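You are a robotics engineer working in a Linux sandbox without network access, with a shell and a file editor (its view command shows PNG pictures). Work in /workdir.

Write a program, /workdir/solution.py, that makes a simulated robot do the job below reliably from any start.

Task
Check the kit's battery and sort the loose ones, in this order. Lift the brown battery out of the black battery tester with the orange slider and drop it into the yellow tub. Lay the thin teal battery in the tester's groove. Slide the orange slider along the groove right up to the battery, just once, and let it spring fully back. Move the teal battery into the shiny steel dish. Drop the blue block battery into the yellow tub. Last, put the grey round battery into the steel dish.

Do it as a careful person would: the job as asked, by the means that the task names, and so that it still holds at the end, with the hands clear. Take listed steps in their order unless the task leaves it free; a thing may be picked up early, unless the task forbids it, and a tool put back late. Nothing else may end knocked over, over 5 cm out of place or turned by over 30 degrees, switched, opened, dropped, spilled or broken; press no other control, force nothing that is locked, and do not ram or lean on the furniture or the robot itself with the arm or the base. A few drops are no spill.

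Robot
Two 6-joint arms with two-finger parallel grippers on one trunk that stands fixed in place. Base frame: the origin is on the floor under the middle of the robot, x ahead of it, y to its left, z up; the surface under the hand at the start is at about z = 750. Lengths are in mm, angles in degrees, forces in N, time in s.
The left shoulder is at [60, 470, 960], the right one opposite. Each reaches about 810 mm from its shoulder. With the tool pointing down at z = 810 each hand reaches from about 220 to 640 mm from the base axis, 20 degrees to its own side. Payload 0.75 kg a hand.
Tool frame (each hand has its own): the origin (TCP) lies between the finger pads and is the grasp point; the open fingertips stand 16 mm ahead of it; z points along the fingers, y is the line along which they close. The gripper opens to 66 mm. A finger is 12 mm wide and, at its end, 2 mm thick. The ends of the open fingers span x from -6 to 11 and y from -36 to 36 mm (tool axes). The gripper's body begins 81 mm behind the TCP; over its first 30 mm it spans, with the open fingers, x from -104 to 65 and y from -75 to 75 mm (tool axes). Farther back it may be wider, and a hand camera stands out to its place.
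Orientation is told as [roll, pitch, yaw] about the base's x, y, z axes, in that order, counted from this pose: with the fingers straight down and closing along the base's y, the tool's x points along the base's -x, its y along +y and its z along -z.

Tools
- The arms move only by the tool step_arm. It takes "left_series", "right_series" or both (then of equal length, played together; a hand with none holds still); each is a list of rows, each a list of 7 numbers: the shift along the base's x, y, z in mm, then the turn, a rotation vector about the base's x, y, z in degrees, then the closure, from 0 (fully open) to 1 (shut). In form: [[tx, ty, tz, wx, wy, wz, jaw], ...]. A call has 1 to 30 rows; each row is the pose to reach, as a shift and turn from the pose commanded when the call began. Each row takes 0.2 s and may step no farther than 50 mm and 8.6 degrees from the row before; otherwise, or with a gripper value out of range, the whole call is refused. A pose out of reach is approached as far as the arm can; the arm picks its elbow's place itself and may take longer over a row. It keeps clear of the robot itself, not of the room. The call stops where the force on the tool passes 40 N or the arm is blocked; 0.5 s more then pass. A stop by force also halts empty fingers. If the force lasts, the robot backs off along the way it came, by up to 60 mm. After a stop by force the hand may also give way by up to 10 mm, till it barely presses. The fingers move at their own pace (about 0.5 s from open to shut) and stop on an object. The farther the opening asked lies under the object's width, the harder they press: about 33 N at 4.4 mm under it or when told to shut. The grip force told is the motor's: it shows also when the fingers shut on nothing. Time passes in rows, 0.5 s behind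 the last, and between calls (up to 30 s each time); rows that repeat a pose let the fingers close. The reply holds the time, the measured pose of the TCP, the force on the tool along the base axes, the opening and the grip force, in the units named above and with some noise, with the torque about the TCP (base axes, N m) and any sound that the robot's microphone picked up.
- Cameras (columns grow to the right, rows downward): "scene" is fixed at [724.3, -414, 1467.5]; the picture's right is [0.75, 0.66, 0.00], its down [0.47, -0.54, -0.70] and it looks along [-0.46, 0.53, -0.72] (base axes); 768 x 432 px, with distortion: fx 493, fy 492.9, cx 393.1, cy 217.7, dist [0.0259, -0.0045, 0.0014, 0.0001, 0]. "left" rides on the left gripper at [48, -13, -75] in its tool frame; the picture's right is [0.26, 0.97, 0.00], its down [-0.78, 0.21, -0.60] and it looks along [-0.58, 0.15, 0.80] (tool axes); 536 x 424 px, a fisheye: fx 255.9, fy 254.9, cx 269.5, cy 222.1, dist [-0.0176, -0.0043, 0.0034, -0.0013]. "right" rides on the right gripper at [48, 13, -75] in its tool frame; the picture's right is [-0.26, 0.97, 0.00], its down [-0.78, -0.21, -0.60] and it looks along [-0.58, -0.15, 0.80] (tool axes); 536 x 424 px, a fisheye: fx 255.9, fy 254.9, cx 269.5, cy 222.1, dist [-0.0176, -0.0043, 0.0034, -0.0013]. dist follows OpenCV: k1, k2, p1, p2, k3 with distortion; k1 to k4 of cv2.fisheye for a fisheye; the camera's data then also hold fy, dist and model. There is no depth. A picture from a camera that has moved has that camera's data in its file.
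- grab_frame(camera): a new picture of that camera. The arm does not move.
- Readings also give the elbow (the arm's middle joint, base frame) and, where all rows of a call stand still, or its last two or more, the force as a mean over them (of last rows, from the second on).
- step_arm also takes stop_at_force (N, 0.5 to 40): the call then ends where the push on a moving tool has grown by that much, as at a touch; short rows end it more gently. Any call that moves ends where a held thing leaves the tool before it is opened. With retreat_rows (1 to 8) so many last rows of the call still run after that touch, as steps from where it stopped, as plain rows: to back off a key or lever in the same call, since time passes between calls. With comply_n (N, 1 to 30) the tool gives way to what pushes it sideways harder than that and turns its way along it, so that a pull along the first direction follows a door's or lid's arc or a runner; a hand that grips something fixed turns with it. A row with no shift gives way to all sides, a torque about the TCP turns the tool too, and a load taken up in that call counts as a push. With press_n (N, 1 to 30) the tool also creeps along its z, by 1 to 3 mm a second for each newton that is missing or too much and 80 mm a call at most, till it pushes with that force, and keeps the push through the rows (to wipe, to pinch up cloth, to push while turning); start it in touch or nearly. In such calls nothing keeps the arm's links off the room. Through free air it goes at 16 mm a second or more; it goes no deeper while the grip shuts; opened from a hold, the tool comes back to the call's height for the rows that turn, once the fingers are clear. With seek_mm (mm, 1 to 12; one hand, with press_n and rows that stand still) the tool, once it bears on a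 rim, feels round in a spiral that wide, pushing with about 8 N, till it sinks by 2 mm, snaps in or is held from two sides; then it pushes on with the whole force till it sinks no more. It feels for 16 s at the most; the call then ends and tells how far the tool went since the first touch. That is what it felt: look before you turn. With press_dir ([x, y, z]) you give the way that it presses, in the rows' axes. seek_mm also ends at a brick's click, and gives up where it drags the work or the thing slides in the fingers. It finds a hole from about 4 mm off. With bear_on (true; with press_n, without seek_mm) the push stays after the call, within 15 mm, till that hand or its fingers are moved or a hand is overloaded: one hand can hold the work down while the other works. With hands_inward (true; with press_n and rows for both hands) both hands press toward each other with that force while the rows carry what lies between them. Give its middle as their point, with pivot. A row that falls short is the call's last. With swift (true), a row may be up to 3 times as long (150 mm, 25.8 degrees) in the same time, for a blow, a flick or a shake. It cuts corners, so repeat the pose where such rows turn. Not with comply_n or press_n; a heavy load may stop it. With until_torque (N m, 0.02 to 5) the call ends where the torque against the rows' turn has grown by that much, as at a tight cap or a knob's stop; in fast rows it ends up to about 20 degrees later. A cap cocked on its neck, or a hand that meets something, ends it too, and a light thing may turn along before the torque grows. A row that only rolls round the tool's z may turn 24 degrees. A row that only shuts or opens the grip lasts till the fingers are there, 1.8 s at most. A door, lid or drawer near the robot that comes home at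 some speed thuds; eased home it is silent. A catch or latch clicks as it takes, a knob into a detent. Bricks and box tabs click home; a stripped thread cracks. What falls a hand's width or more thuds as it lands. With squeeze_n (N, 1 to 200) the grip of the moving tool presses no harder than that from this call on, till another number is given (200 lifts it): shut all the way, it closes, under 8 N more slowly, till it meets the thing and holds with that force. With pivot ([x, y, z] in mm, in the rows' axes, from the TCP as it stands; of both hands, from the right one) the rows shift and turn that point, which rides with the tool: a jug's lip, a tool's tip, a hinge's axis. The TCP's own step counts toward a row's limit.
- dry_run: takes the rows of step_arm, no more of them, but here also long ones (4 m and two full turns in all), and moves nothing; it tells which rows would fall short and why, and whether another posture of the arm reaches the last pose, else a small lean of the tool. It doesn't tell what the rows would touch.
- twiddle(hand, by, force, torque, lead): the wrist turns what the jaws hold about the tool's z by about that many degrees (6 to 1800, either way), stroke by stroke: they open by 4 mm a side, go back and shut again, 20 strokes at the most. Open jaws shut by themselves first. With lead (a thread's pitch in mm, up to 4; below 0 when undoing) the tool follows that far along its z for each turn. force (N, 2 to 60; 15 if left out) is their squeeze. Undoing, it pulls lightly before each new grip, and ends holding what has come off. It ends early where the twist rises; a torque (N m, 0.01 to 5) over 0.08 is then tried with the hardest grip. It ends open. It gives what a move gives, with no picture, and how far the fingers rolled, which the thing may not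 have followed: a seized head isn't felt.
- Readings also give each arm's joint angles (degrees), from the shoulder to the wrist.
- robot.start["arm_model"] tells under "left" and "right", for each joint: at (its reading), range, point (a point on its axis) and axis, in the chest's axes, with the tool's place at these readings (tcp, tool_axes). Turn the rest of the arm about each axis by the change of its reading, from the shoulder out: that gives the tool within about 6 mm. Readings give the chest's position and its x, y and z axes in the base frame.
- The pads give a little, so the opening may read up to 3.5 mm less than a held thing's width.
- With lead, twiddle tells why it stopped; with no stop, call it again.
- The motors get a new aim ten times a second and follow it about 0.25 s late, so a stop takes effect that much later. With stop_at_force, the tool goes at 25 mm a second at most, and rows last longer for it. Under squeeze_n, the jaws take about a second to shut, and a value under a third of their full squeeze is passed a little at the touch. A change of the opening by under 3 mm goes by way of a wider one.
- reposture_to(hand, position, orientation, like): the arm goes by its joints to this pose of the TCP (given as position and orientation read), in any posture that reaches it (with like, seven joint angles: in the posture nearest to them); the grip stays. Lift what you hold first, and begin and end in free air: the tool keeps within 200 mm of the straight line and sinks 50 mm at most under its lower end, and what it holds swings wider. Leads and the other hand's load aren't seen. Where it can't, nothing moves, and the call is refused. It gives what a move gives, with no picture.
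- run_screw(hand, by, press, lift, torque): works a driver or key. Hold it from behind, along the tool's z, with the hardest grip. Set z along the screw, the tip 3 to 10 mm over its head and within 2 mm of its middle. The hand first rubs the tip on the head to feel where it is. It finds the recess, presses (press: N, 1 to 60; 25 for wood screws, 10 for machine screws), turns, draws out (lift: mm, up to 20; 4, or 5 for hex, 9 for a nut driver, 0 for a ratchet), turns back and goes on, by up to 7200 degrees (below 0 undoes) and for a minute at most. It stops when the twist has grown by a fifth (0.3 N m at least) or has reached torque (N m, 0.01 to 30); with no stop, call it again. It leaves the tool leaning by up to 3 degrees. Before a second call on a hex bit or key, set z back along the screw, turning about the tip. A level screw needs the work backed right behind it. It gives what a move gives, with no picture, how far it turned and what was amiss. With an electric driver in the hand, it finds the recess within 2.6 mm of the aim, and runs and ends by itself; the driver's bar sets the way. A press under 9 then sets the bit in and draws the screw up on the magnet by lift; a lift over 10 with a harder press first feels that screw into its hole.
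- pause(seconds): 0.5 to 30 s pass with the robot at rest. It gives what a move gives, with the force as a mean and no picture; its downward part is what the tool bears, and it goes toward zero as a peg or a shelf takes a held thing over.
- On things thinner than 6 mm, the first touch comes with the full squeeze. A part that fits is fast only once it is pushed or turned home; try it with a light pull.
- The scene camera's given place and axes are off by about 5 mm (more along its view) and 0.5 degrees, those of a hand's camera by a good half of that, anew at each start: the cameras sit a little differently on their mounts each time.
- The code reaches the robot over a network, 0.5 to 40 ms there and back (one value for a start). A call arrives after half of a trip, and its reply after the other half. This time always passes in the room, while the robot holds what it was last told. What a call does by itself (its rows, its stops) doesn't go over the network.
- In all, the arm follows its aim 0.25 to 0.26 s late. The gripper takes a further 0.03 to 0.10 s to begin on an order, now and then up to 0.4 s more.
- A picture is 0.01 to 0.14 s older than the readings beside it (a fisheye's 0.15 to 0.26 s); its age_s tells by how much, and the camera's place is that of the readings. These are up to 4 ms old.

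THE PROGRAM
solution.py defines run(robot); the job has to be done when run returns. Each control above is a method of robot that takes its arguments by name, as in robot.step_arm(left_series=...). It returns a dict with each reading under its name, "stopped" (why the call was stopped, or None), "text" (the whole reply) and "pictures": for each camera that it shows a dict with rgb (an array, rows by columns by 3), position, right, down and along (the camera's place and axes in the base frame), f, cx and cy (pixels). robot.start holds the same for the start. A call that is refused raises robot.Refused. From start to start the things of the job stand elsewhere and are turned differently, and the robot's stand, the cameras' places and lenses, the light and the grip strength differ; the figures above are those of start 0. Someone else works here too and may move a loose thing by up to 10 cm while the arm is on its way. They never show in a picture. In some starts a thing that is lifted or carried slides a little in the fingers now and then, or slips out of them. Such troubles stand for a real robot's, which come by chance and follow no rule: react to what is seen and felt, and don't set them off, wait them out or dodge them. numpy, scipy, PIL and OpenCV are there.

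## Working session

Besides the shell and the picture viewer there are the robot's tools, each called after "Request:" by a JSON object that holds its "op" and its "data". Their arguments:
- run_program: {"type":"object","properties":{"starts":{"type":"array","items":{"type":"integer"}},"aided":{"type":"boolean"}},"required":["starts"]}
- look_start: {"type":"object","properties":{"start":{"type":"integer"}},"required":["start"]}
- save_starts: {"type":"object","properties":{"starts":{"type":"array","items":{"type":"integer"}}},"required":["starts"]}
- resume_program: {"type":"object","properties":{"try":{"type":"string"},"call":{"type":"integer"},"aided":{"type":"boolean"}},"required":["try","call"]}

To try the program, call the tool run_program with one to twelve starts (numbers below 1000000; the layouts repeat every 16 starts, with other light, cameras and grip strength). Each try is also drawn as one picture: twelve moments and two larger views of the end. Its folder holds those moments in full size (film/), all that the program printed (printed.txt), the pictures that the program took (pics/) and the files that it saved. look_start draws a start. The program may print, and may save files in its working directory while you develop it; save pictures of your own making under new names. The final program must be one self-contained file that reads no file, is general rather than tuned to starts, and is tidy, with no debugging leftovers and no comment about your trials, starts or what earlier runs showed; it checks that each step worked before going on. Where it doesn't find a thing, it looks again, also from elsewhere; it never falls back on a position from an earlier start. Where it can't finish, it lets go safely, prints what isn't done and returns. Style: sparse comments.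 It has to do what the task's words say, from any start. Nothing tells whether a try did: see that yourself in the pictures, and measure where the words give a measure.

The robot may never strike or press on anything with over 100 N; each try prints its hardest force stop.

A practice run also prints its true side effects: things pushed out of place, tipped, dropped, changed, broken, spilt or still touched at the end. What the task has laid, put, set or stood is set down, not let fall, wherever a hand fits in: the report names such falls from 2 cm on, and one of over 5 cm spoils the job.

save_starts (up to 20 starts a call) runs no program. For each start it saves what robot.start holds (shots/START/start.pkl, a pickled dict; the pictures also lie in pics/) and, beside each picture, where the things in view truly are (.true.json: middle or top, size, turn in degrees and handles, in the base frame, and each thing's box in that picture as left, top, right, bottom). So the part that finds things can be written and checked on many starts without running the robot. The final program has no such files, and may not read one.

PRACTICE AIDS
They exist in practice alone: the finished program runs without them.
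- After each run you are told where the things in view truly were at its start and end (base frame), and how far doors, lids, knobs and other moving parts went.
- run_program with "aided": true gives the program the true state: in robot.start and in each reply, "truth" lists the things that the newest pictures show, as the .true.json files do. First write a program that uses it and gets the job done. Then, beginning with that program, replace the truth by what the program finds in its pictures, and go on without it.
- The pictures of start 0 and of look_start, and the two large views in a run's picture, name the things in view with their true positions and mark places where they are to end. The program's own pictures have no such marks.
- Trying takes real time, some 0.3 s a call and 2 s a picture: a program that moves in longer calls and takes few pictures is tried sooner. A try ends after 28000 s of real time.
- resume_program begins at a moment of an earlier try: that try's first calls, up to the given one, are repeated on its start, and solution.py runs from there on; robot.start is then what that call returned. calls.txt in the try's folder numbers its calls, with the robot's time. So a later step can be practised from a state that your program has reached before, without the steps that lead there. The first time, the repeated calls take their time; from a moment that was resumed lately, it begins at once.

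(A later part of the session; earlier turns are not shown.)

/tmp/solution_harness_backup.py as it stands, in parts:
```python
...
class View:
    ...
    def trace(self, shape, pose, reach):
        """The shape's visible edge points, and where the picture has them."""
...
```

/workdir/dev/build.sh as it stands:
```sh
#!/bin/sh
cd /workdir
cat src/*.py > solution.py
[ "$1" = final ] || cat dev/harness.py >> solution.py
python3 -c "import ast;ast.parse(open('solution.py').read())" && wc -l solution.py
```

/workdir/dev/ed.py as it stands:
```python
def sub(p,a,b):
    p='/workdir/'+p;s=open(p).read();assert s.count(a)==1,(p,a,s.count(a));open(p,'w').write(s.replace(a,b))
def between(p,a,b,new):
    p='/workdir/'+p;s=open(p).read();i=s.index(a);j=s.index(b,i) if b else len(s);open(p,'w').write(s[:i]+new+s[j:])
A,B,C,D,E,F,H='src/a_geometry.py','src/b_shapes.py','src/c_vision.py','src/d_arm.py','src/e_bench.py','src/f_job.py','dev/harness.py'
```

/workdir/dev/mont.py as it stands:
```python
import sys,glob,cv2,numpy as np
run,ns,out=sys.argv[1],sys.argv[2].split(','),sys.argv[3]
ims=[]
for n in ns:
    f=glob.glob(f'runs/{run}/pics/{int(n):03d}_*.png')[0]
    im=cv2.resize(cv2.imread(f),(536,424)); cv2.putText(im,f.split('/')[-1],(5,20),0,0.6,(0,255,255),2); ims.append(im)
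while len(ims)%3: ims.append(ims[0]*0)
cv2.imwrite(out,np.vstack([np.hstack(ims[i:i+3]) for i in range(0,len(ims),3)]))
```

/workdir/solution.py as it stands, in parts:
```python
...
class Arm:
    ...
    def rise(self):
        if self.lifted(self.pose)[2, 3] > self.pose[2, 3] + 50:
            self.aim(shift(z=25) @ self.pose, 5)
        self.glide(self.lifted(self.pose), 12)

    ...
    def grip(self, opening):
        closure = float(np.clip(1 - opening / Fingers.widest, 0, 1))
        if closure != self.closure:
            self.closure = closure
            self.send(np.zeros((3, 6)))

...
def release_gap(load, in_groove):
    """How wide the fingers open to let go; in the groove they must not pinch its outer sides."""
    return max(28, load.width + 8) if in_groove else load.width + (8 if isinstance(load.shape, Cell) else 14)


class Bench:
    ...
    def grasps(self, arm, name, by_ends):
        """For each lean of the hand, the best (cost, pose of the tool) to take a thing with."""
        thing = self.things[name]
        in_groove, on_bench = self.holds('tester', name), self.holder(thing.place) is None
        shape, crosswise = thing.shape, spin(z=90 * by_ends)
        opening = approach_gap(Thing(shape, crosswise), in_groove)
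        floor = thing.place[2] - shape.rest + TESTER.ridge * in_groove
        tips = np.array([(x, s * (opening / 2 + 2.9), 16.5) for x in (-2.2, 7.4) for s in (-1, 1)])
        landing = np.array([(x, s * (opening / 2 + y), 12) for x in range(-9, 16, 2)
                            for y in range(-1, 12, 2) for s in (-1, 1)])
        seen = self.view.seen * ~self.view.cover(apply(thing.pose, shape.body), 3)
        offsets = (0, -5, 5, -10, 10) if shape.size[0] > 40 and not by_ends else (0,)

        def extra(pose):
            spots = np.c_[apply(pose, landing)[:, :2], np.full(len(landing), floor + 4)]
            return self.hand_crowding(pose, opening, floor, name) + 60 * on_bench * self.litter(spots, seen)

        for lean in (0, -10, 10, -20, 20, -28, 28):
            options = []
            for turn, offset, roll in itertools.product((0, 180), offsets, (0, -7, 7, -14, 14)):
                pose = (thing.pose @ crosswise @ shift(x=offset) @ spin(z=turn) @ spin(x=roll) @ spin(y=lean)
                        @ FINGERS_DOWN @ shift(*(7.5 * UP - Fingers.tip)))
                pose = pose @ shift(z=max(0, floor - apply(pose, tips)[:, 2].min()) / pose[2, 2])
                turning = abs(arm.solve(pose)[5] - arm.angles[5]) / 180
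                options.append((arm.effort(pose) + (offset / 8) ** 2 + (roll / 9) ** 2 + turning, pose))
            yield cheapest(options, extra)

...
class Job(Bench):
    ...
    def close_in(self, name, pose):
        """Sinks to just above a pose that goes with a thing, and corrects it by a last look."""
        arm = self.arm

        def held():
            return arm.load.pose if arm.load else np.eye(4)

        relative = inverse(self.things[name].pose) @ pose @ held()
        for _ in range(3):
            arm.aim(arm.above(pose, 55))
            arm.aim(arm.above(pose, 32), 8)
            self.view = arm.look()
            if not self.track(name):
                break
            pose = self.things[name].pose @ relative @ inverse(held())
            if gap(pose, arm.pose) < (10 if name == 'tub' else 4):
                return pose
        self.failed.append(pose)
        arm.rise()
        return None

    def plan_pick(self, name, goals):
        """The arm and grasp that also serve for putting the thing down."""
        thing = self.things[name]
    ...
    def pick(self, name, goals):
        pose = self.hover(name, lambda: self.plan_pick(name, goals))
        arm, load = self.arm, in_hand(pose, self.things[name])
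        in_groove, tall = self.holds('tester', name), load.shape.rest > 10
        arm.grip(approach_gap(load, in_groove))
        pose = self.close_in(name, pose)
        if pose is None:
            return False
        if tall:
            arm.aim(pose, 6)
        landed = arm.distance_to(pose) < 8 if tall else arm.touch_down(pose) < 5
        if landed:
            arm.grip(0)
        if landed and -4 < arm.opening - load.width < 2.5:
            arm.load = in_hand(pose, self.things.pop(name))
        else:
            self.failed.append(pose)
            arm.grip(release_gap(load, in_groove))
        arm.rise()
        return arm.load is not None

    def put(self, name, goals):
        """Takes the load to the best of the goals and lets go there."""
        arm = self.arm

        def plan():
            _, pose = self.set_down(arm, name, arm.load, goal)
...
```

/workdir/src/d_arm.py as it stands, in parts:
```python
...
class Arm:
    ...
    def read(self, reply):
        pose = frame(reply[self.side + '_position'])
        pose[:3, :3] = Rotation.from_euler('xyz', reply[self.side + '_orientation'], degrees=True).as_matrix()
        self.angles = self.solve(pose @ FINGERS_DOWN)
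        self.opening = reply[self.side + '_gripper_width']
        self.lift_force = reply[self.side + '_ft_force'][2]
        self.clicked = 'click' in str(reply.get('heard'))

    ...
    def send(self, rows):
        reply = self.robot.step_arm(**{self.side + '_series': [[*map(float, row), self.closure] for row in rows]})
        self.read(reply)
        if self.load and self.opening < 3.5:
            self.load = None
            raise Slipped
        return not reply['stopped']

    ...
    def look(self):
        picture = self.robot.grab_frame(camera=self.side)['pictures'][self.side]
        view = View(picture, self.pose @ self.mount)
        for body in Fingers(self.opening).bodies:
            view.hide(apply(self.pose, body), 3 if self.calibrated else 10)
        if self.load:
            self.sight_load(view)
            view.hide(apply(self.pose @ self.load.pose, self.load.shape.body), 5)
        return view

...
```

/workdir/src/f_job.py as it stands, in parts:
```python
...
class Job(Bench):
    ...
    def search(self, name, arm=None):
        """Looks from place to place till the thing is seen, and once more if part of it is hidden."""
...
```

View /workdir/runs/030_start2116/film.png

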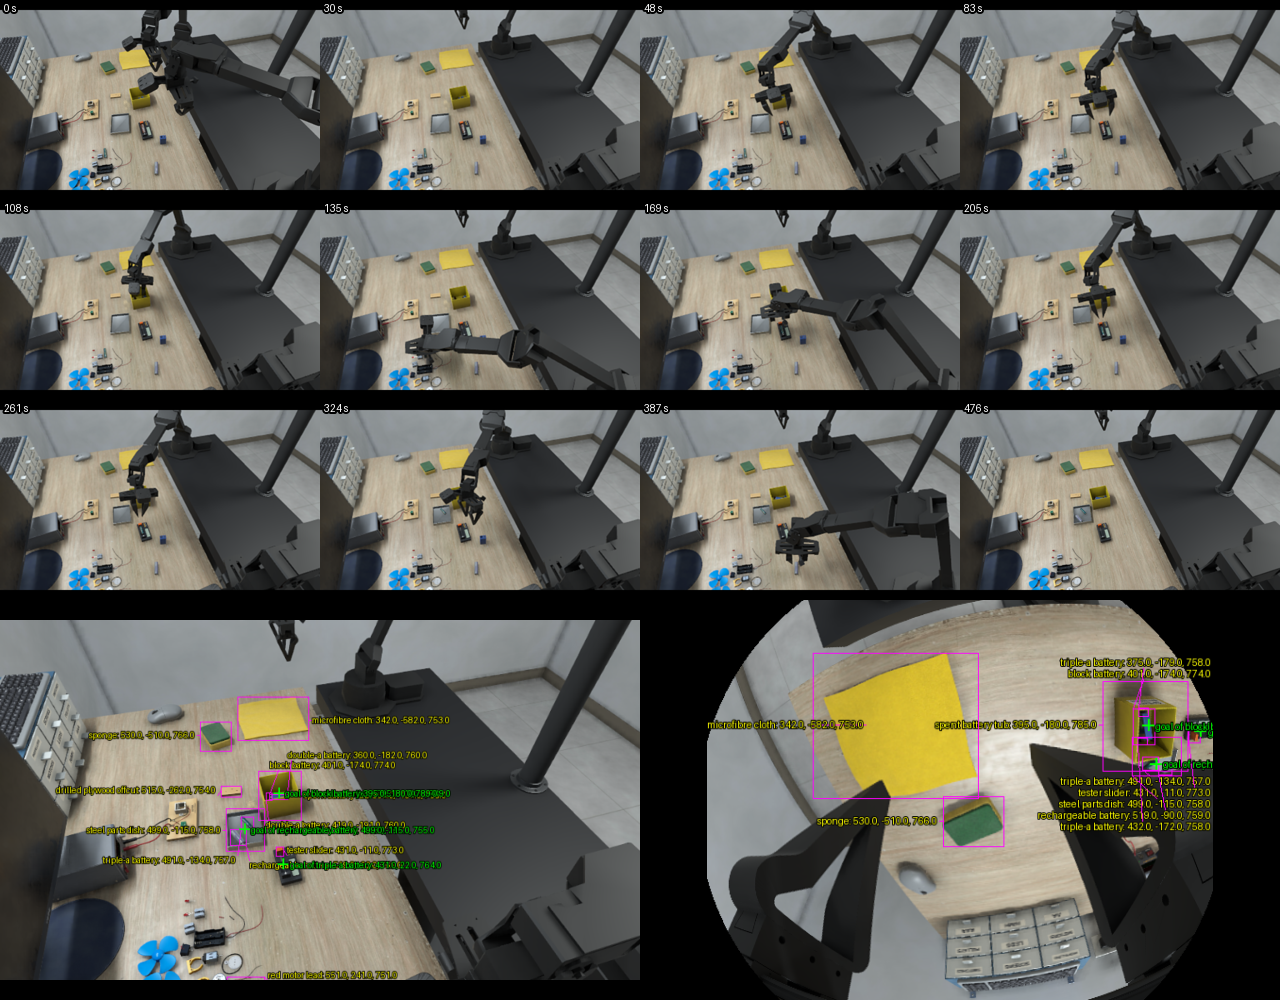

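```bash
cd /workdir; python3 dev/mont.py 030_start2116 138,148,158,168,177,180,190,194,201 /tmp/m.png; sed -n 108,172p runs/030_start2116/calls.txt | sed 's/step_arm/m/;s/grab_frame/PIC/' | tr '\n' ';'
```

```text
108 200.4 s PIC;109 204.1 s m;110 205.4 s m;111 206.9 s m;112 208.4 s m;113 208.4 s PIC;114 209.9 s m;115 212.1 s m;116 213.4 s m;117 215.3 s m;118 216.2 s m;119 217.9 s m;120 219.2 s m;121 220.7 s m;122 220.7 s PIC;123 224.1 s m;124 224.1 s PIC;125 229.1 s m;126 229.1 s PIC;127 232.5 s m;128 233.8 s m;129 235.3 s m;130 236.8 s m;131 236.8 s PIC;132 238.5 s m;133 240.4 s m;134 241.7 s m;135 243.7 s m;136 244.3 s m;137 246.1 s m;138 247.2 s m;139 248.7 s m;140 248.7 s PIC;141 252.6 s m;142 252.6 s PIC;143 257.8 s m;144 257.8 s PIC;145 260.6 s m;146 262.3 s m;147 263.8 s m;148 263.8 s PIC;149 265.3 s m;150 266.6 s m;151 266.7 s PIC;152 268.4 s m;153 270.5 s m;154 271.8 s m;155 273.6 s m;156 275.5 s m;157 277.4 s m;158 280.6 s m;159 281.9 s m;160 281.9 s PIC;161 285.5 s m;162 287.0 s m;163 288.4 s m;164 288.4 s PIC;165 290.1 s m;166 292.2 s m;167 293.5 s m;168 295.4 s m;169 297.3 s m;170 297.3 s PIC;171 300.9 s m;172 300.9 s PIC;
```

View /tmp/m.png

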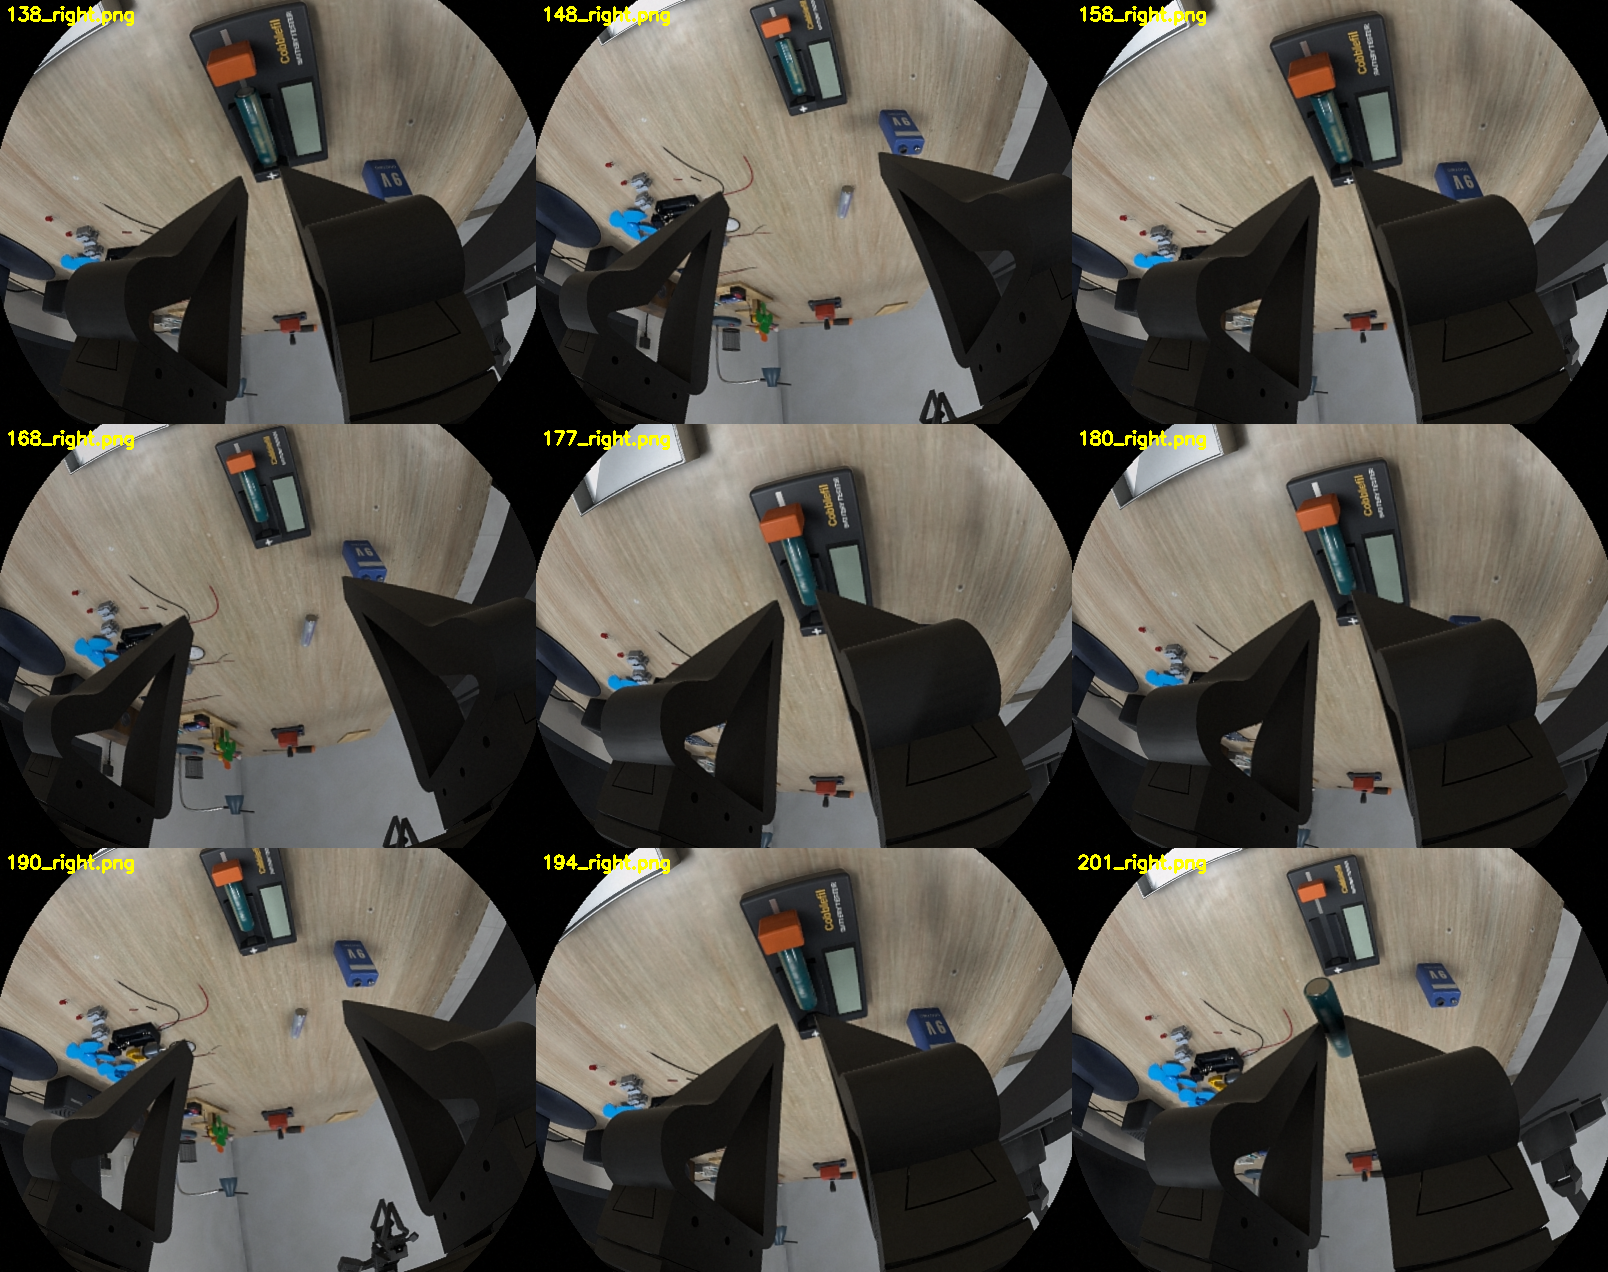

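```bash
cd /workdir; dev/build.sh; cat dev/harness.py
```

```text
1588 solution.py


# ==== development harness
import pickle as _pk, time as _tm, traceback as _tb
np.set_printoptions(precision=1, suppress=True, linewidth=200)
_L = dict(views=[], moves=[], n=0, t=0.0, truth={}, depth=0)
_SHORT = {'tester groove': 'tester', 'spent battery tub': 'tub', 'steel parts dish': 'dish', 'block battery': 'block battery',
          'rechargeable battery': 'grey battery', 'tester slider': 'slider'}
_F = open('trace.txt', 'w') if __name__ != '__main__' else None
def _say(*a): print('%6.1f #%-3d' % (_L['t'], _L['n']) + ' ' * _L['depth'], *a, file=_F, flush=True)
def _fmt(x):
    if isinstance(x, np.ndarray) and x.shape == (4, 4): return '<%s %s>' % (x[:3, 3], Rotation.from_matrix((x @ FINGERS_DOWN if x[2, 2] < 0 else x)[:3, :3]).as_euler('zyx', degrees=True).round())
    if isinstance(x, Arm): return x.side
    if isinstance(x, Thing): return _fmt(x.pose) + '%.2f' % x.score
    if isinstance(x, (list, tuple)): return '(' + ' '.join(map(_fmt, x)) + ')'
    if isinstance(x, float): return '%.2f' % x
    return '' if callable(x) else str(x)
def _trace(cls, name, enter=False, after=None):
    f = getattr(cls, name, None)
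    if f is None: return
    def g(self, *a, **k):
        if enter: _say('>', name, *map(_fmt, a)); _L['depth'] += 1
        t0 = _tm.process_time()
        try: r = f(self, *a, **k)
        finally: _L['depth'] -= enter
        _say('<' if enter else ' ', name, *(() if enter else map(_fmt, a[:1])), '=', _fmt(r), after(self, a, r) if after else '', '' if enter else '[%.1fs]' % (_tm.process_time() - t0))
        return r
    setattr(cls, name, g)
def _thing(self, a, r):
    t = self.things.get(a[0])
    if not r or t is None: return ''
    c = [x for x in _L['truth'].get('list', []) if 'centre' in x or 'top' in x]
    c = [x for x in c if _SHORT.get(x['name'], 'cell') == (a[0] if a[0] in _SHORT.values() else 'cell') and (a[0] in _SHORT.values() or x['name'].endswith('-a battery'))]
    if not c: return _fmt(t)
    x = min(c, key=lambda x: np.linalg.norm(np.array(x.get('centre', x.get('top'))) - t.place))
    return _fmt(t) + ' err %s %.0f' % (t.place - x.get('centre', x.get('top')), wrap(heading(t.pose) - x['yaw'], 90))
for _n in ('calibrate', 'search', 'pick', 'put', 'bring', 'push_slider', 'has_arrived', 'withdraw'): _trace(Job, _n, True)
for _n in ('spot', 'track', 'spot_in_dish'): _trace(Job, _n, after=_thing)
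for _n in ('plan_pick', 'plan_push', 'hover', 'close_in', 'slider_offset', 'hand_on_tester'): _trace(Job, _n)
_sl = Arm.sight_load
def _sl2(self, v):
    p = self.load.pose.copy(); _sl(self, v)
    if np.abs(p - self.load.pose).max() > 0: _say('  SLID', (inverse(p) @ self.load.pose)[0, 3])
Arm.sight_load = _sl2
_trace(Arm, 'touch_down', after=lambda s, a, r: str(difference(s.pose, a[0])))
_grip = Arm.grip
def _grip2(self, o):
    _grip(self, o)
    if o == 0: _say('  shut', self.opening)
Arm.grip = _grip2
_fo = Arm.fit_offsets
def _fo2(self, sights, guess):
    r = _fo(self, sights, guess)
    d = np.array([difference(self.forward(q + self.offsets) @ self.mount @ s, r) for q, s in sights])
    _say('offsets', self.calibrated, self.offsets, 'mount', self.mount[:3, 3], 'res', np.abs(d).max(0), _fmt(r)); return r
Arm.fit_offsets = _fo2
_look = Arm.look
def _look2(self):
    v = _look(self); p = dict(v.lens); p['rgb'] = cv2.imencode('.png', p['rgb'])[1]
    _L['views'].append(dict(n=_L['n'], lens=p, pose=v.pose, tool=self.pose, side=self.side, opening=self.opening, angles=self.angles, calibrated=self.calibrated,
                            load=self.load and (self.load.shape.colour, self.load.pose), truth=_L['truth'].get('list'),
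                            things={k: (SHAPES[k].index(t.shape), t.pose) for k, t in _L['job'].things.items()}))
    return v
Arm.look = _look2
_follow = Arm.follow
def _follow2(self, path, pressing=False):
    a0, want = self.angles, path[-1]
    _follow(self, path, pressing)
    _L['moves'].append((_L['n'], self.side, a0, want - self.offsets, self.angles, self.lead, difference(self.pose, self.forward(want)), len(path), _L['force']))
Arm.follow = _follow2
_init = Job.__init__
def _init2(self, robot): _init(self, robot); _L['job'] = self
Job.__init__ = _init2
class _Robot:
    def __init__(self, r): self.r, self.start, self.Refused = r, r.start, r.Refused
    def __getattr__(self, name):
        def call(**k):
            r = getattr(self.r, name)(**k); _L['n'] += 1; _L['t'] = r.get('time_s', _L['t'])
            if name == 'grab_frame': _L['truth']['list'] = r.get('truth') or []
            if name == 'step_arm': _L['force'] = r[[x for x in k if x.endswith('_series')][0][:-7] + '_ft_force']
            if r.get('stopped'): _say('STOPPED', r['stopped'], _L['force'])
            for line in r['text'].splitlines():
                if name != 'grab_frame' and not line.startswith(('time_s', 'left', 'right', 'chest', 'stop')): _say('TEXT', line[:200])
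            return r
        return call
_run = run
def run(robot):
    try: _run(_Robot(robot))
    except Exception: _tb.print_exc(file=__import__('sys').stdout)
    _say('end'); _pk.dump({k: _L[k] for k in ('views', 'moves')}, open('log.pkl', 'wb'))
_DROP = {}   # colour -> (first carry only) share of the way at which the hand is opened
_ENDS = set()
_gr = Bench.grasps
def _gr2(self, arm, name, by_ends):
    return [] if name in _ENDS and not by_ends else _gr(self, arm, name, by_ends)
Bench.grasps = _gr2
def _inject():
    tr = Arm.travel
    def travel(self, goal, tolerance=14):
        c = self.load and self.load.shape.colour
        if c in _DROP and gap(goal, self.pose) > 60:
            share = _DROP.pop(c); _say('INJECT drop', c)
            self.rise(); self.aim(self.lifted(moved(self.pose, share * difference(goal, self.pose))))
            keep, self.closure = self.closure, 0.6
            load, self.load = self.load, None
            self.send(np.zeros((2, 6))); self.closure, self.load = keep, load
            self.send(np.zeros((3, 6)))
        tr(self, goal, tolerance)
    Arm.travel = travel
_inject()
```

Request:
{"op": "run_program", "data": {"starts": [2116], "aided": true}}

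```text
start 2116: the program ran to its end; ended at 394 s after 209 calls; force stops 0; side effects: none; picture: runs/031_start2116/film.png
truly, at the start (base frame, mm): double-a battery middle [420.0, 11.0, 771.0], turned -90.0 degrees; spent battery tub middle [395.0, -180.0, 785.0], turned -90.0 degrees; triple-a battery middle [599.0, 74.0, 755.0], turned -90.0 degrees; tester groove top [420.0, 11.0, 764.0], turned -90.0 degrees; tester slider middle [420.0, -22.0, 773.0], slid to -0.0 (shut 0.0, open 14.0); steel parts dish middle [517.0, -61.0, 758.0], turned 81.0 degrees; block battery middle [350.0, 93.0, 774.0], turned -9.0 degrees; rechargeable battery middle [410.0, 202.0, 757.0], turned -105.0 degrees; double-a battery middle [375.0, -180.0, 760.0], turned -82.0 degrees; triple-a battery middle [398.0, -183.0, 758.0], turned -99.0 degrees; triple-a battery middle [418.0, -174.0, 758.0], turned -86.0 degrees; battery tester middle [410.0, 10.0, 764.0], turned -90.0 degrees; drilled plywood offcut middle [515.0, -262.0, 754.0], turned -8.0 degrees; red holder lead middle [526.0, 136.0, 751.0]; black holder lead middle [555.0, 114.0, 751.0]; black motor lead middle [551.0, 235.0, 751.0]
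truly, at the end (base frame, mm): double-a battery middle [419.0, -185.0, 760.0], turned -86.0 degrees; spent battery tub middle [395.0, -180.0, 785.0], turned -90.0 degrees; triple-a battery middle [510.0, -36.0, 757.0], turned -129.0 degrees; tester groove top [425.0, 13.0, 764.0], turned -90.0 degrees; tester slider middle [425.0, -20.0, 773.0], slid to -0.0 (shut 0.0, open 14.0); steel parts dish middle [517.0, -61.0, 758.0], turned 81.0 degrees; block battery middle [381.0, -194.0, 774.0], turned 6.0 degrees; rechargeable battery middle [518.0, -79.0, 759.0], turned -160.0 degrees; microfibre cloth middle [342.0, -582.0, 753.0], its own corners [[239.0, -475.0, 753.0], [233.0, -679.0, 753.0], [439.0, -686.0, 753.0], [445.0, -481.0, 754.0]], 100% lying open; sponge middle [530.0, -510.0, 766.0]; drilled plywood offcut middle [515.0, -262.0, 754.0], turned -8.0 degrees; triple-a battery middle [430.0, -172.0, 758.0], turned -87.0 degrees
truly, parts that move: tester slider slides from 0 (shut) to 14 (open) mm: -0 at the start, -0 to 12.7 on the way, -0 at the end; connector lever five turns from 0 (shut) to 16 (open) degrees: -0 at the start, -0 to -0 on the way, -0 at the end; connector lever seven turns from 0 (shut) to 16 (open) degrees: -0 at the start, -0 to 0.5 on the way, -0 at the end; holder second spring slides from 0 (shut) to 9 (open) mm: -0 at the start, -0 to -0 on the way, -0 at the end; sprung jaw slides from 0 (shut) to 3 (open) mm: -0 at the start, -0 to -0 on the way, -0 at the end; connector lever eight turns from 0 (shut) to 16 (open) degrees: -0 at the start, -0 to -0 on the way, -0 at the end; dynamo crank turns from 0 (shut) to 360 (open) degrees: 0 at the start, 0 to 0 on the way, 0 at the end; connector lever three turns from 0 (shut) to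 16 (open) degrees: -0 at the start, -0 to -0 on the way, -0 at the end
```

```bash
cd /workdir; grep -n "teal\|shut\|touch_down\|STOPPED\|offsets" runs/031_start2116/trace.txt | cut -c1-170 | head -60; echo; python3 - <<'E'
import glob,re
# grips on the teal battery in the groove: opening at shut, in all aided runs of the late versions
for d in sorted(glob.glob('runs/02[3-7]*')+glob.glob('runs/031*')):
    try: L=open(d+'/trace.txt').read().splitlines()
    except: continue
    on=False;o=[]
    for l in L:
        if '> bring teal battery dish' in l: on=True
        elif '> bring' in l: on=False
        if on and 'shut' in l: o.append(l.split()[-1])
        if on and 'STOPPED' in l: o.append('STOP')
        if on and 'plan_pick' in l: last=re.search(r'= \((\w+).*\[([^\]]*)\]>',l).groups()
    print(d[5:],last[0][0],last[1].replace(' ',''),o,end=' | ')
E
```

```text
9:  23.7 #11   offsets True [ 1.3 -0.2 -0.1 -3.7 -1.   3.6] mount [ 47.  -12.1 -75.1] res [0.2 0.2 0.4 0.6 0.3 0.1] <[425.4   6.7 764. ] [91.  0. -0.]>
19:  51.3 #23   offsets True [-0.2  0.2 -0.3  0.2  0.6 -0.6] mount [ 48.   14.9 -74.8] res [0.3 0.3 1.  0.8 0.3 0.3] <[420.3  12.9 764. ] [90.  0. -0.]>
43:  93.0 #41      touch_down <[420.2  13.3 786.5] [90.  0. 10.]> = 0.69 [ 0.5  0.5  0.7 -0.1 -0.1  0.1] [0.0s]
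44:  94.3 #42      shut 12.7
57: 114.1 #56  > bring teal battery tester
58: 114.1 #56   > search teal battery None
59: 118.2 #58      spot teal battery = True <[602.   76.  755.2] [90.  0. -0.]>0.64 err [3.  2.  0.2] -0 [0.6s]
61: 118.2 #58   > pick teal battery ((0 tester) (6 relay))
62: 118.2 #58      plan_pick teal battery = (left <[598.2  71.4 770.4] [-97. -12. -29.]>)  [0.2s]
63: 129.4 #62      track teal battery = True <[605.2  70.  755.2] [92.  0. -0.]>0.67 err [ 6.2 -4.   0.2] 2 [0.1s]
64: 129.4 #62      plan_pick teal battery = (left <[601.4  70.3 770.4] [-95. -13. -28.]>)  [0.2s]
65: 129.4 #62      hover teal battery = <[601.4  70.3 770.4] [-95. -13. -28.]>  [0.6s]
66: 134.5 #66      track teal battery = True <[604.7  70.  755.2] [91.  0. -0.]>0.57 err [ 5.7 -4.   0.2] 1 [0.1s]
67: 134.5 #66      close_in teal battery = <[600.9  70.3 770.4] [-96. -13. -29.]>  [0.2s]
68: 138.3 #68      touch_down <[600.9  70.3 770.4] [-96. -13. -29.]> = 1.89 [ 2.3 -1.   1.9 -0.3  0.3  0.5] [0.0s]
69: 139.6 #69      shut 9.2
71: 143.9 #71   > put teal battery ((0 tester) (6 relay))
76: 155.1 #80      touch_down <[426.8   8.1 789.4] [-89.  -0. -28.]> = -2.26 [ 1.6 -1.5 -2.3 -0.1  0.6 -0.1] [0.0s]
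78: 157.2 #81   > has_arrived teal battery tester False
80: 162.4 #85      spot teal battery = True <[429.6   6.3 769.2] [88.  0. -0.]>0.70 err [ 5.6 -4.7  0.2] -0 [0.9s]
89: 164.8 #87     track teal battery = True <[429.2   5.6 770.5] [90.  0. -0.]>0.66 err [ 5.2 -5.4  1.5] 1 [0.1s]
94: 173.7 #94     shut 15.0
103: 185.2 #103 > bring teal battery dish
104: 185.2 #103  > pick teal battery ((0 dish) (6 relay))
105: 185.2 #103     plan_pick teal battery = (right <[426.    8.5 788. ] [92. -7. 10.]>)  [5.8s]
108: 201.3 #107     track teal battery = True <[425.   19.1 769.7] [90.  0. -0.]>0.65 err [2.  1.1 0.7] -0 [0.1s]
110: 201.3 #107     plan_pick teal battery = (right <[424.9  15.2 788. ] [90. -0. 20.]>)  [1.7s]
111: 204.9 #108     hover teal battery = <[424.9  15.2 788. ] [90. -0. 20.]>  [8.0s]
113: 209.4 #112     track teal battery = True <[423.8  18.9 769.1] [90.  0. -0.]>0.62 err [0.8 0.9 0.1] -0 [0.2s]
114: 209.4 #112     close_in teal battery = <[423.8  15.  787.4] [90. -0. 20.]>  [0.3s]
115: 213.4 #114     touch_down <[423.8  15.  787.4] [90. -0. 20.]> = 0.96 [ 1.7  1.2  1.  -0.  -0.2  0.1] [0.0s]
116: 214.7 #115     shut 8.7
118: 218.5 #117  > put teal battery ((0 dish) (6 relay))
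123: 229.3 #125     touch_down <[508.8 -42.3 774.6] [ 53. -12.  16.]> = 1.52 [ 1.1  2.2  1.5  0.1 -0.3 -0.1] [0.0s]
125: 230.9 #126  > has_arrived teal battery dish False
127: 236.5 #130     spot teal battery = True <[510.  -35.1 755.2] [51.  0. -0.]>0.58 err [ 0.   0.9 -1.8] 0 [1.1s]
138: 254.4 #138     shut 16.6
163: 310.9 #168     touch_down <[414.4 195.  766.5] [-104.    0.   -0.]> = 0.11 [ 0.6  0.8  0.1  0.  -0.1  0.4] [0.0s]
164: 312.3 #169     shut 12.9
168: 327.9 #176     touch_down <[300.   -2.6 766.5] [-90.   0.  -0.]> = 0.67 [ 0.3 -1.7  0.7 -0.2  0.2  0. ] [0.0s]
180: 362.8 #192     touch_down <[295.3  10.1 767.5] [89. -0. 10.]> = 0.36 [ 2.6  1.2  0.4 -0.1 -0.4  0.1] [0.0s]
181: 364.1 #193     shut 12.9
186: 372.4 #198     track teal battery = True <[509.8 -35.3 755.5] [51.  0. -0.]>0.59 err [-0.2  0.7 -1.5] -0 [0.1s]
190: 380.2 #203     touch_down <[520.9 -78.4 767.4] [20. -9.  3.]> = 2.67 [ 3.5  2.8  2.7  0.1 -0.4 -0.2] [0.0s]
Traceback (most recent call last):
  File "<stdin>", line 13, in <module>
NameError: name 'last' is not defined. Did you mean: 'list'?
```

```bash
cd /workdir; cat > dev/regrip.py <<'E'
import glob,re,sys
for d in sorted(sum((glob.glob('runs/'+g) for g in sys.argv[1:]),[])):
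    try: L=open(d+'/trace.txt').read().splitlines()
    except: continue
    on=False;o=[];last=None;side='?'
    for l in L:
        if '> bring teal battery dish' in l: on=True
        elif '> bring' in l: on=False
        if not on: continue
        if 'plan_pick' in l: side=l.split('= (')[1][0]
        if 'close_in teal' in l and '<' in l: last=re.search(r'\[([^\]]*)\]>',l).group(1).split()[1:]
        if 'shut' in l: o.append(side+'/'.join(x.rstrip('.') for x in last)+':'+l.split()[-1])
        if 'STOPPED' in l: o.append('STOP')
    if o: print(d[5:].replace('start',''),*o,end=' | ')
E
python3 dev/regrip.py '01[6-9]*' '02[0-7]*' '031*'
```

```text
018_10 l1/-20:8.8 | 018_11 l0/-20:8.7 | 018_12 r0/10:9.0 | 018_3 l1/-28:8.6 | 018_7 r0/20:8.9 | 018_9 l-0/-20:9.1 | 020_10 l1/-20:9.2 | 020_11 l0/-20:8.7 | 020_13 l0/-10:9.2 | 020_14 l0/-10:8.6 | 020_15 l-0/-10:9.1 | 020_8 l0/-20:9.0 | 022_15 l0/-10:9.1 | 022_24 l-0/-20:8.7 | 022_35 l-0/-28:8.8 | 023_22 l0/-10:8.7 | 023_24 l0/-20:9.0 | 023_35 l-0/-28:9.2 | 024_19 l0/-20:8.6 | 024_24 l0/-20:9.0 | 024_28 r0/-0:8.8 | 025_21 r-0/20:9.1 | 025_24 l0/-20:9.0 | 025_28 r-0/10:8.8 | 026_56 l1/-20:9.1 | 026_57 l-1/-20:9.0 | 026_58 l0/-20:9.1 | 026_59 l1/-20:9.0 | 026_60 r0/10:9.0 | 026_61 l1/-10:8.9 | 026_62 l1/-10:9.0 | 026_63 l-0/-10:8.8 | 027_59 l1/-20:9.0 | 027_63 l-0/-10:8.7 | 027_64 r-6/11:8.3 STOP | 027_65 l0/-10:9.2 | 027_66 l0/-0:9.0 | 027_67 l-1/-28:8.8 | 027_68 r-7/10:8.3 | 027_69 r-1/20:9.1 | 031_2116 r-0/20:8.7 | 
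```

```bash
cd /workdir; cat > /tmp/roll.py <<'E'
import json,sys,glob,numpy as np
sys.path.insert(0,'dev')
from scipy.spatial.transform import Rotation
M={'right':np.array([[-0.26,0.97,0],[-0.78,-0.21,-0.6],[-0.58,-0.15,0.8]]).T,'left':np.array([[0.26,0.97,0],[-0.78,0.21,-0.6],[-0.58,0.15,0.8]]).T}
for run,ns in (('030_start2116',(52,138,158,177,180,194)),('029_start115',(50,77)),('031_start2116',())):
  for n in ns:
    f=glob.glob(f'runs/{run}/pics/{n:03d}_*.json')[0]; p=json.load(open(f)); side=f.split('_')[-1][:-5]
    R=np.array([p[k] for k in('right','down','along')]).T@np.linalg.inv(M[side])
    print(run,n,side,'closing line tilt %.1f'%np.degrees(np.arcsin(R[2,1])),'lean %.1f'%np.degrees(np.arcsin(R[2,0])))
E
python3 /tmp/roll.py; awk '/> bring teal battery dish/{f=1} /> bring block/{f=0} f' runs/027_start64/trace.txt | grep -v "track\|spot" | cut -c1-170; python3 - <<'E'
import glob,re,collections
# all grips on cells: tilt of the closing line, opening, and whether the load was lost before it was let go
rows=[]
for d in sorted(glob.glob('runs/01[6-9]*')+glob.glob('runs/02[0-7]*')+glob.glob('runs/031*')):
    try: L=open(d+'/trace.txt').read().splitlines()
    except: continue
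    cur=None;inj=False
    for l in L:
        m=re.search(r'close_in (\w+) battery = <\[([^\]]*)\] \[([^\]]*)\]>',l)
        if m: cur=[d[5:],m[1],float(m[2].split()[2]),*map(float,m[3].split()[1:]),None,'']
        if 'shut' in l and cur and cur[5] is None: cur[5]=float(l.split()[-1]); rows.append(cur); inj=False
        if 'INJECT' in l: inj=True
        if re.search(r'> has_arrived .* True',l) and cur and not inj: cur[6]='SLIP'
g=collections.defaultdict(list)
for r in rows: g[(r[1],'groove' if r[2]>782 and r[1]!='block' else 'bench',int(round(abs(r[3])/7))*7)].append(r)
for k in sorted(g): print(k,len(g[k]),'open %.1f-%.1f'%(min(r[5] for r in g[k]),max(r[5] for r in g[k])),[ (r[0],r[4],r[5]) for r in g[k] if r[6]])
E
```

```text
030_start2116 52 right closing line tilt -0.4 lean -12.9
030_start2116 138 right closing line tilt -0.6 lean -23.2
030_start2116 158 right closing line tilt -0.7 lean -23.6
030_start2116 177 right closing line tilt -7.2 lean -12.5
030_start2116 180 right closing line tilt -7.5 lean -13.1
030_start2116 194 right closing line tilt -0.3 lean -23.1
029_start115 50 right closing line tilt -2.9 lean -19.2
029_start115 77 right closing line tilt 6.3 lean -12.7
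 178.1 #103 > bring teal battery dish
 178.1 #103  > pick teal battery ((0 dish) (6 relay))
 178.1 #103     plan_pick teal battery = (right <[379.6  52.7 788.2] [96. -6. 11.]>)  [2.3s]
 190.5 #107     plan_pick teal battery = (right <[375.8  64.4 789.5] [97. -6. 11.]>)  [1.5s]
 190.5 #107     hover teal battery = <[375.8  64.4 789.5] [97. -6. 11.]>  [4.2s]
 197.0 #111     close_in teal battery = <[375.3  65.1 788. ] [97. -6. 11.]>  [0.2s]
 200.8 #113     touch_down <[375.3  65.1 788. ] [97. -6. 11.]> = 0.28 [ 0.4  0.3  0.3 -0.  -0.4  0.1] [0.0s]
 202.2 #114     shut 8.3
 206.2 #116  < pick = True  
 206.2 #116  > put teal battery ((0 dish) (6 relay))
 208.8 #119     hover dish = <[492.5 -85.9 771.6] [72. -3.  9.]>  [0.6s]
 212.9 #122     close_in dish = <[490.9 -86.1 773. ] [72. -3. 10.]>  [0.2s]
 216.6 #124   STOPPED stopped in row 7 (right hand): the held thing left the tool; the commanded pose is now the measured one [-6.0, -4.6, 0.2]
 216.6 #124  > has_arrived teal battery dish True
 222.2 #128  < has_arrived = True  
 222.2 #128 < bring = None  
('block', 'bench', 0) 26 open 16.4-47.6 []
('block', 'bench', 7) 19 open 16.3-25.8 []
('block', 'bench', 14) 2 open 16.4-16.6 []
('block', 'bench', 21) 1 open 0.0-0.0 []
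('brown', 'bench', 0) 8 open 12.7-12.9 []
('brown', 'bench', 7) 1 open 12.8-12.8 []
('brown', 'groove', 0) 42 open 12.4-13.2 []
('grey', 'bench', 0) 28 open 12.7-49.2 []
('grey', 'bench', 7) 21 open 12.5-49.2 []
('grey', 'bench', 21) 2 open 12.6-12.9 []
('grey', 'bench', 28) 3 open 12.7-13.0 []
('teal', 'bench', 0) 16 open 8.8-9.4 []
('teal', 'bench', 7) 26 open 8.8-9.4 []
('teal', 'bench', 14) 2 open 9.1-9.2 []
('teal', 'groove', 0) 39 open 8.6-9.2 []
('teal', 'groove', 7) 2 open 8.3-8.3 [('027_start64', 11.0, 8.3)]
```

```bash
cd /workdir; python3 - <<'E'
import pickle,numpy as np
L=pickle.load(open('runs/031_start2116/log.pkl','rb'))
last={}
for v in L['views']:
    for t in v['truth'] or []:
        c=t.get('centre',t.get('top'))
        if c is None or t['name'].endswith('-a battery') or 'tester' in t['name']: continue
        key=t['name']; 
        olds=last.setdefault(key,[])
        if not any(np.linalg.norm(np.array(c)-o)<2.5 for o in olds):
            if olds and v['n']>25: print('#',v['n'],key,c,'earlier',olds[:3])
            olds.append(np.array(c))
print({k:[o.tolist() for o in v] for k,v in last.items() if 'connector' in k})
E
python3 dev/mont.py 031_start2116 $(ls runs/031_start2116/pics | grep png | cut -c1-3 | awk '$1>66 && $1<94' | head -3 | tr '\n' ',' | sed 's/,$//') /tmp/m.png
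```

```text
# 58 led [644.0, 78.0, 753.0] earlier [array([640.,  47., 753.])]
# 141 block battery [342.0, 83.0, 894.0] earlier [array([350.,  93., 774.])]
# 144 block battery [395.0, -179.0, 891.0] earlier [array([350.,  93., 774.]), array([342.,  83., 894.])]
# 146 block battery [396.0, -178.0, 897.0] earlier [array([350.,  93., 774.]), array([342.,  83., 894.]), array([ 395., -179.,  891.])]
# 149 block battery [398.0, -180.0, 832.0] earlier [array([350.,  93., 774.]), array([342.,  83., 894.]), array([ 395., -179.,  891.])]
# 155 block battery [381.0, -194.0, 774.0] earlier [array([350.,  93., 774.]), array([342.,  83., 894.]), array([ 395., -179.,  891.])]
# 172 rechargeable battery [412.0, 200.0, 876.0] earlier [array([410., 202., 757.])]
# 174 rechargeable battery [299.0, 6.0, 878.0] earlier [array([410., 202., 757.]), array([412., 200., 876.])]
# 181 rechargeable battery [296.0, 3.0, 757.0] earlier [array([410., 202., 757.]), array([412., 200., 876.]), array([299.,   6., 878.])]
# 196 rechargeable battery [299.0, 9.0, 878.0] earlier [array([410., 202., 757.]), array([412., 200., 876.]), array([299.,   6., 878.])]
# 198 rechargeable battery [514.0, -77.0, 876.0] earlier [array([410., 202., 757.]), array([412., 200., 876.]), array([299.,   6., 878.])]
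# 201 rechargeable battery [513.0, -80.0, 787.0] earlier [array([410., 202., 757.]), array([412., 200., 876.]), array([299.,   6., 878.])]
# 208 rechargeable battery [518.0, -79.0, 759.0] earlier [array([410., 202., 757.]), array([412., 200., 876.]), array([299.,   6., 878.])]
{'connector lever seven': [[616.0, 80.0, 761.0]], 'connector lever five': [[617.0, 90.0, 761.0]], 'wire connector': [[621.0, 85.0, 756.0]], 'connector lever eight': [[626.0, 79.0, 761.0]], 'connector lever six': [[626.0, 90.0, 761.0]], 'connector lever three': [[639.0, 108.0, 761.0]], 'connector lever one': [[638.0, 118.0, 761.0]]}
```

View /tmp/m.png

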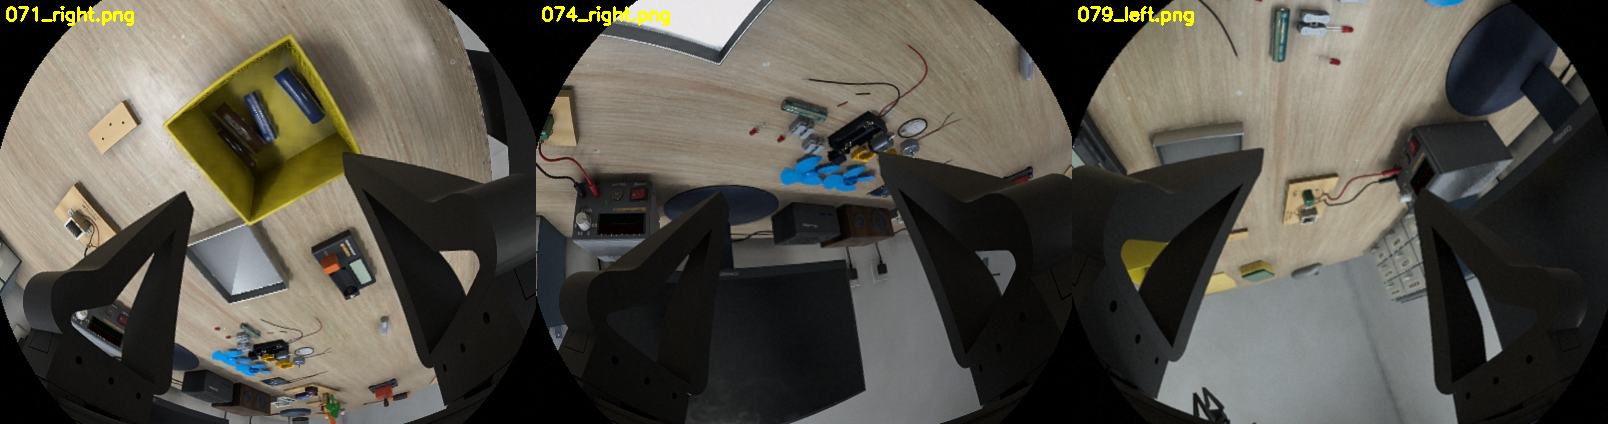

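```bash
cd /workdir; cat > /tmp/e.py <<'E'
from ed import *
sub(E,"""        offsets = (0, -5, 5, -10, 10) if shape.size[0] > 40 and not by_ends else (0,)
""","""        offsets = (0, -5, 5, -10, 10) if shape.size[0] > 40 and not by_ends else (0,)
        # Between the ridges only the very tips hold, so both have to reach equally deep.
        easy_roll = 2.5 if in_groove else 9
""")
sub(E,"(offset / 8) ** 2 + (roll / 9) ** 2 + turning","(offset / 8) ** 2 + (roll / easy_roll) ** 2 + turning")
sub(E,"# Between the ridges only the very tips hold,","# In the groove only the very tips hold,")
sub(F,"""        else:
            self.failed.append(pose)
            arm.grip(release_gap(load, in_groove))
        arm.rise()
        return arm.load is not None
""","""        else:
            arm.grip(release_gap(load, in_groove))
        try:
            arm.rise()
        finally:
            if arm.load is None:
                self.failed.append(pose)
        return arm.load is not None
""")
E
cd dev; PYTHONPATH=. python3 /tmp/e.py; cd ..; dev/build.sh final; diff dev/final_v1.py solution.py; cp solution.py dev/final_v2.py; awk 'length>120' solution.py | wc -l
```

```text
1483 solution.py
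1073a1074,1075
>         # In the groove only the very tips hold, so both have to reach equally deep.
>         easy_roll = 2.5 if in_groove else 9
1086c1088
<                 options.append((arm.effort(pose) + (offset / 8) ** 2 + (roll / 9) ** 2 + turning, pose))
---
>                 options.append((arm.effort(pose) + (offset / 8) ** 2 + (roll / easy_roll) ** 2 + turning, pose))
1296d1297
<             self.failed.append(pose)
1298c1299,1303
<         arm.rise()
---
>         try:
>             arm.rise()
>         finally:
>             if arm.load is None:
>                 self.failed.append(pose)
0
```

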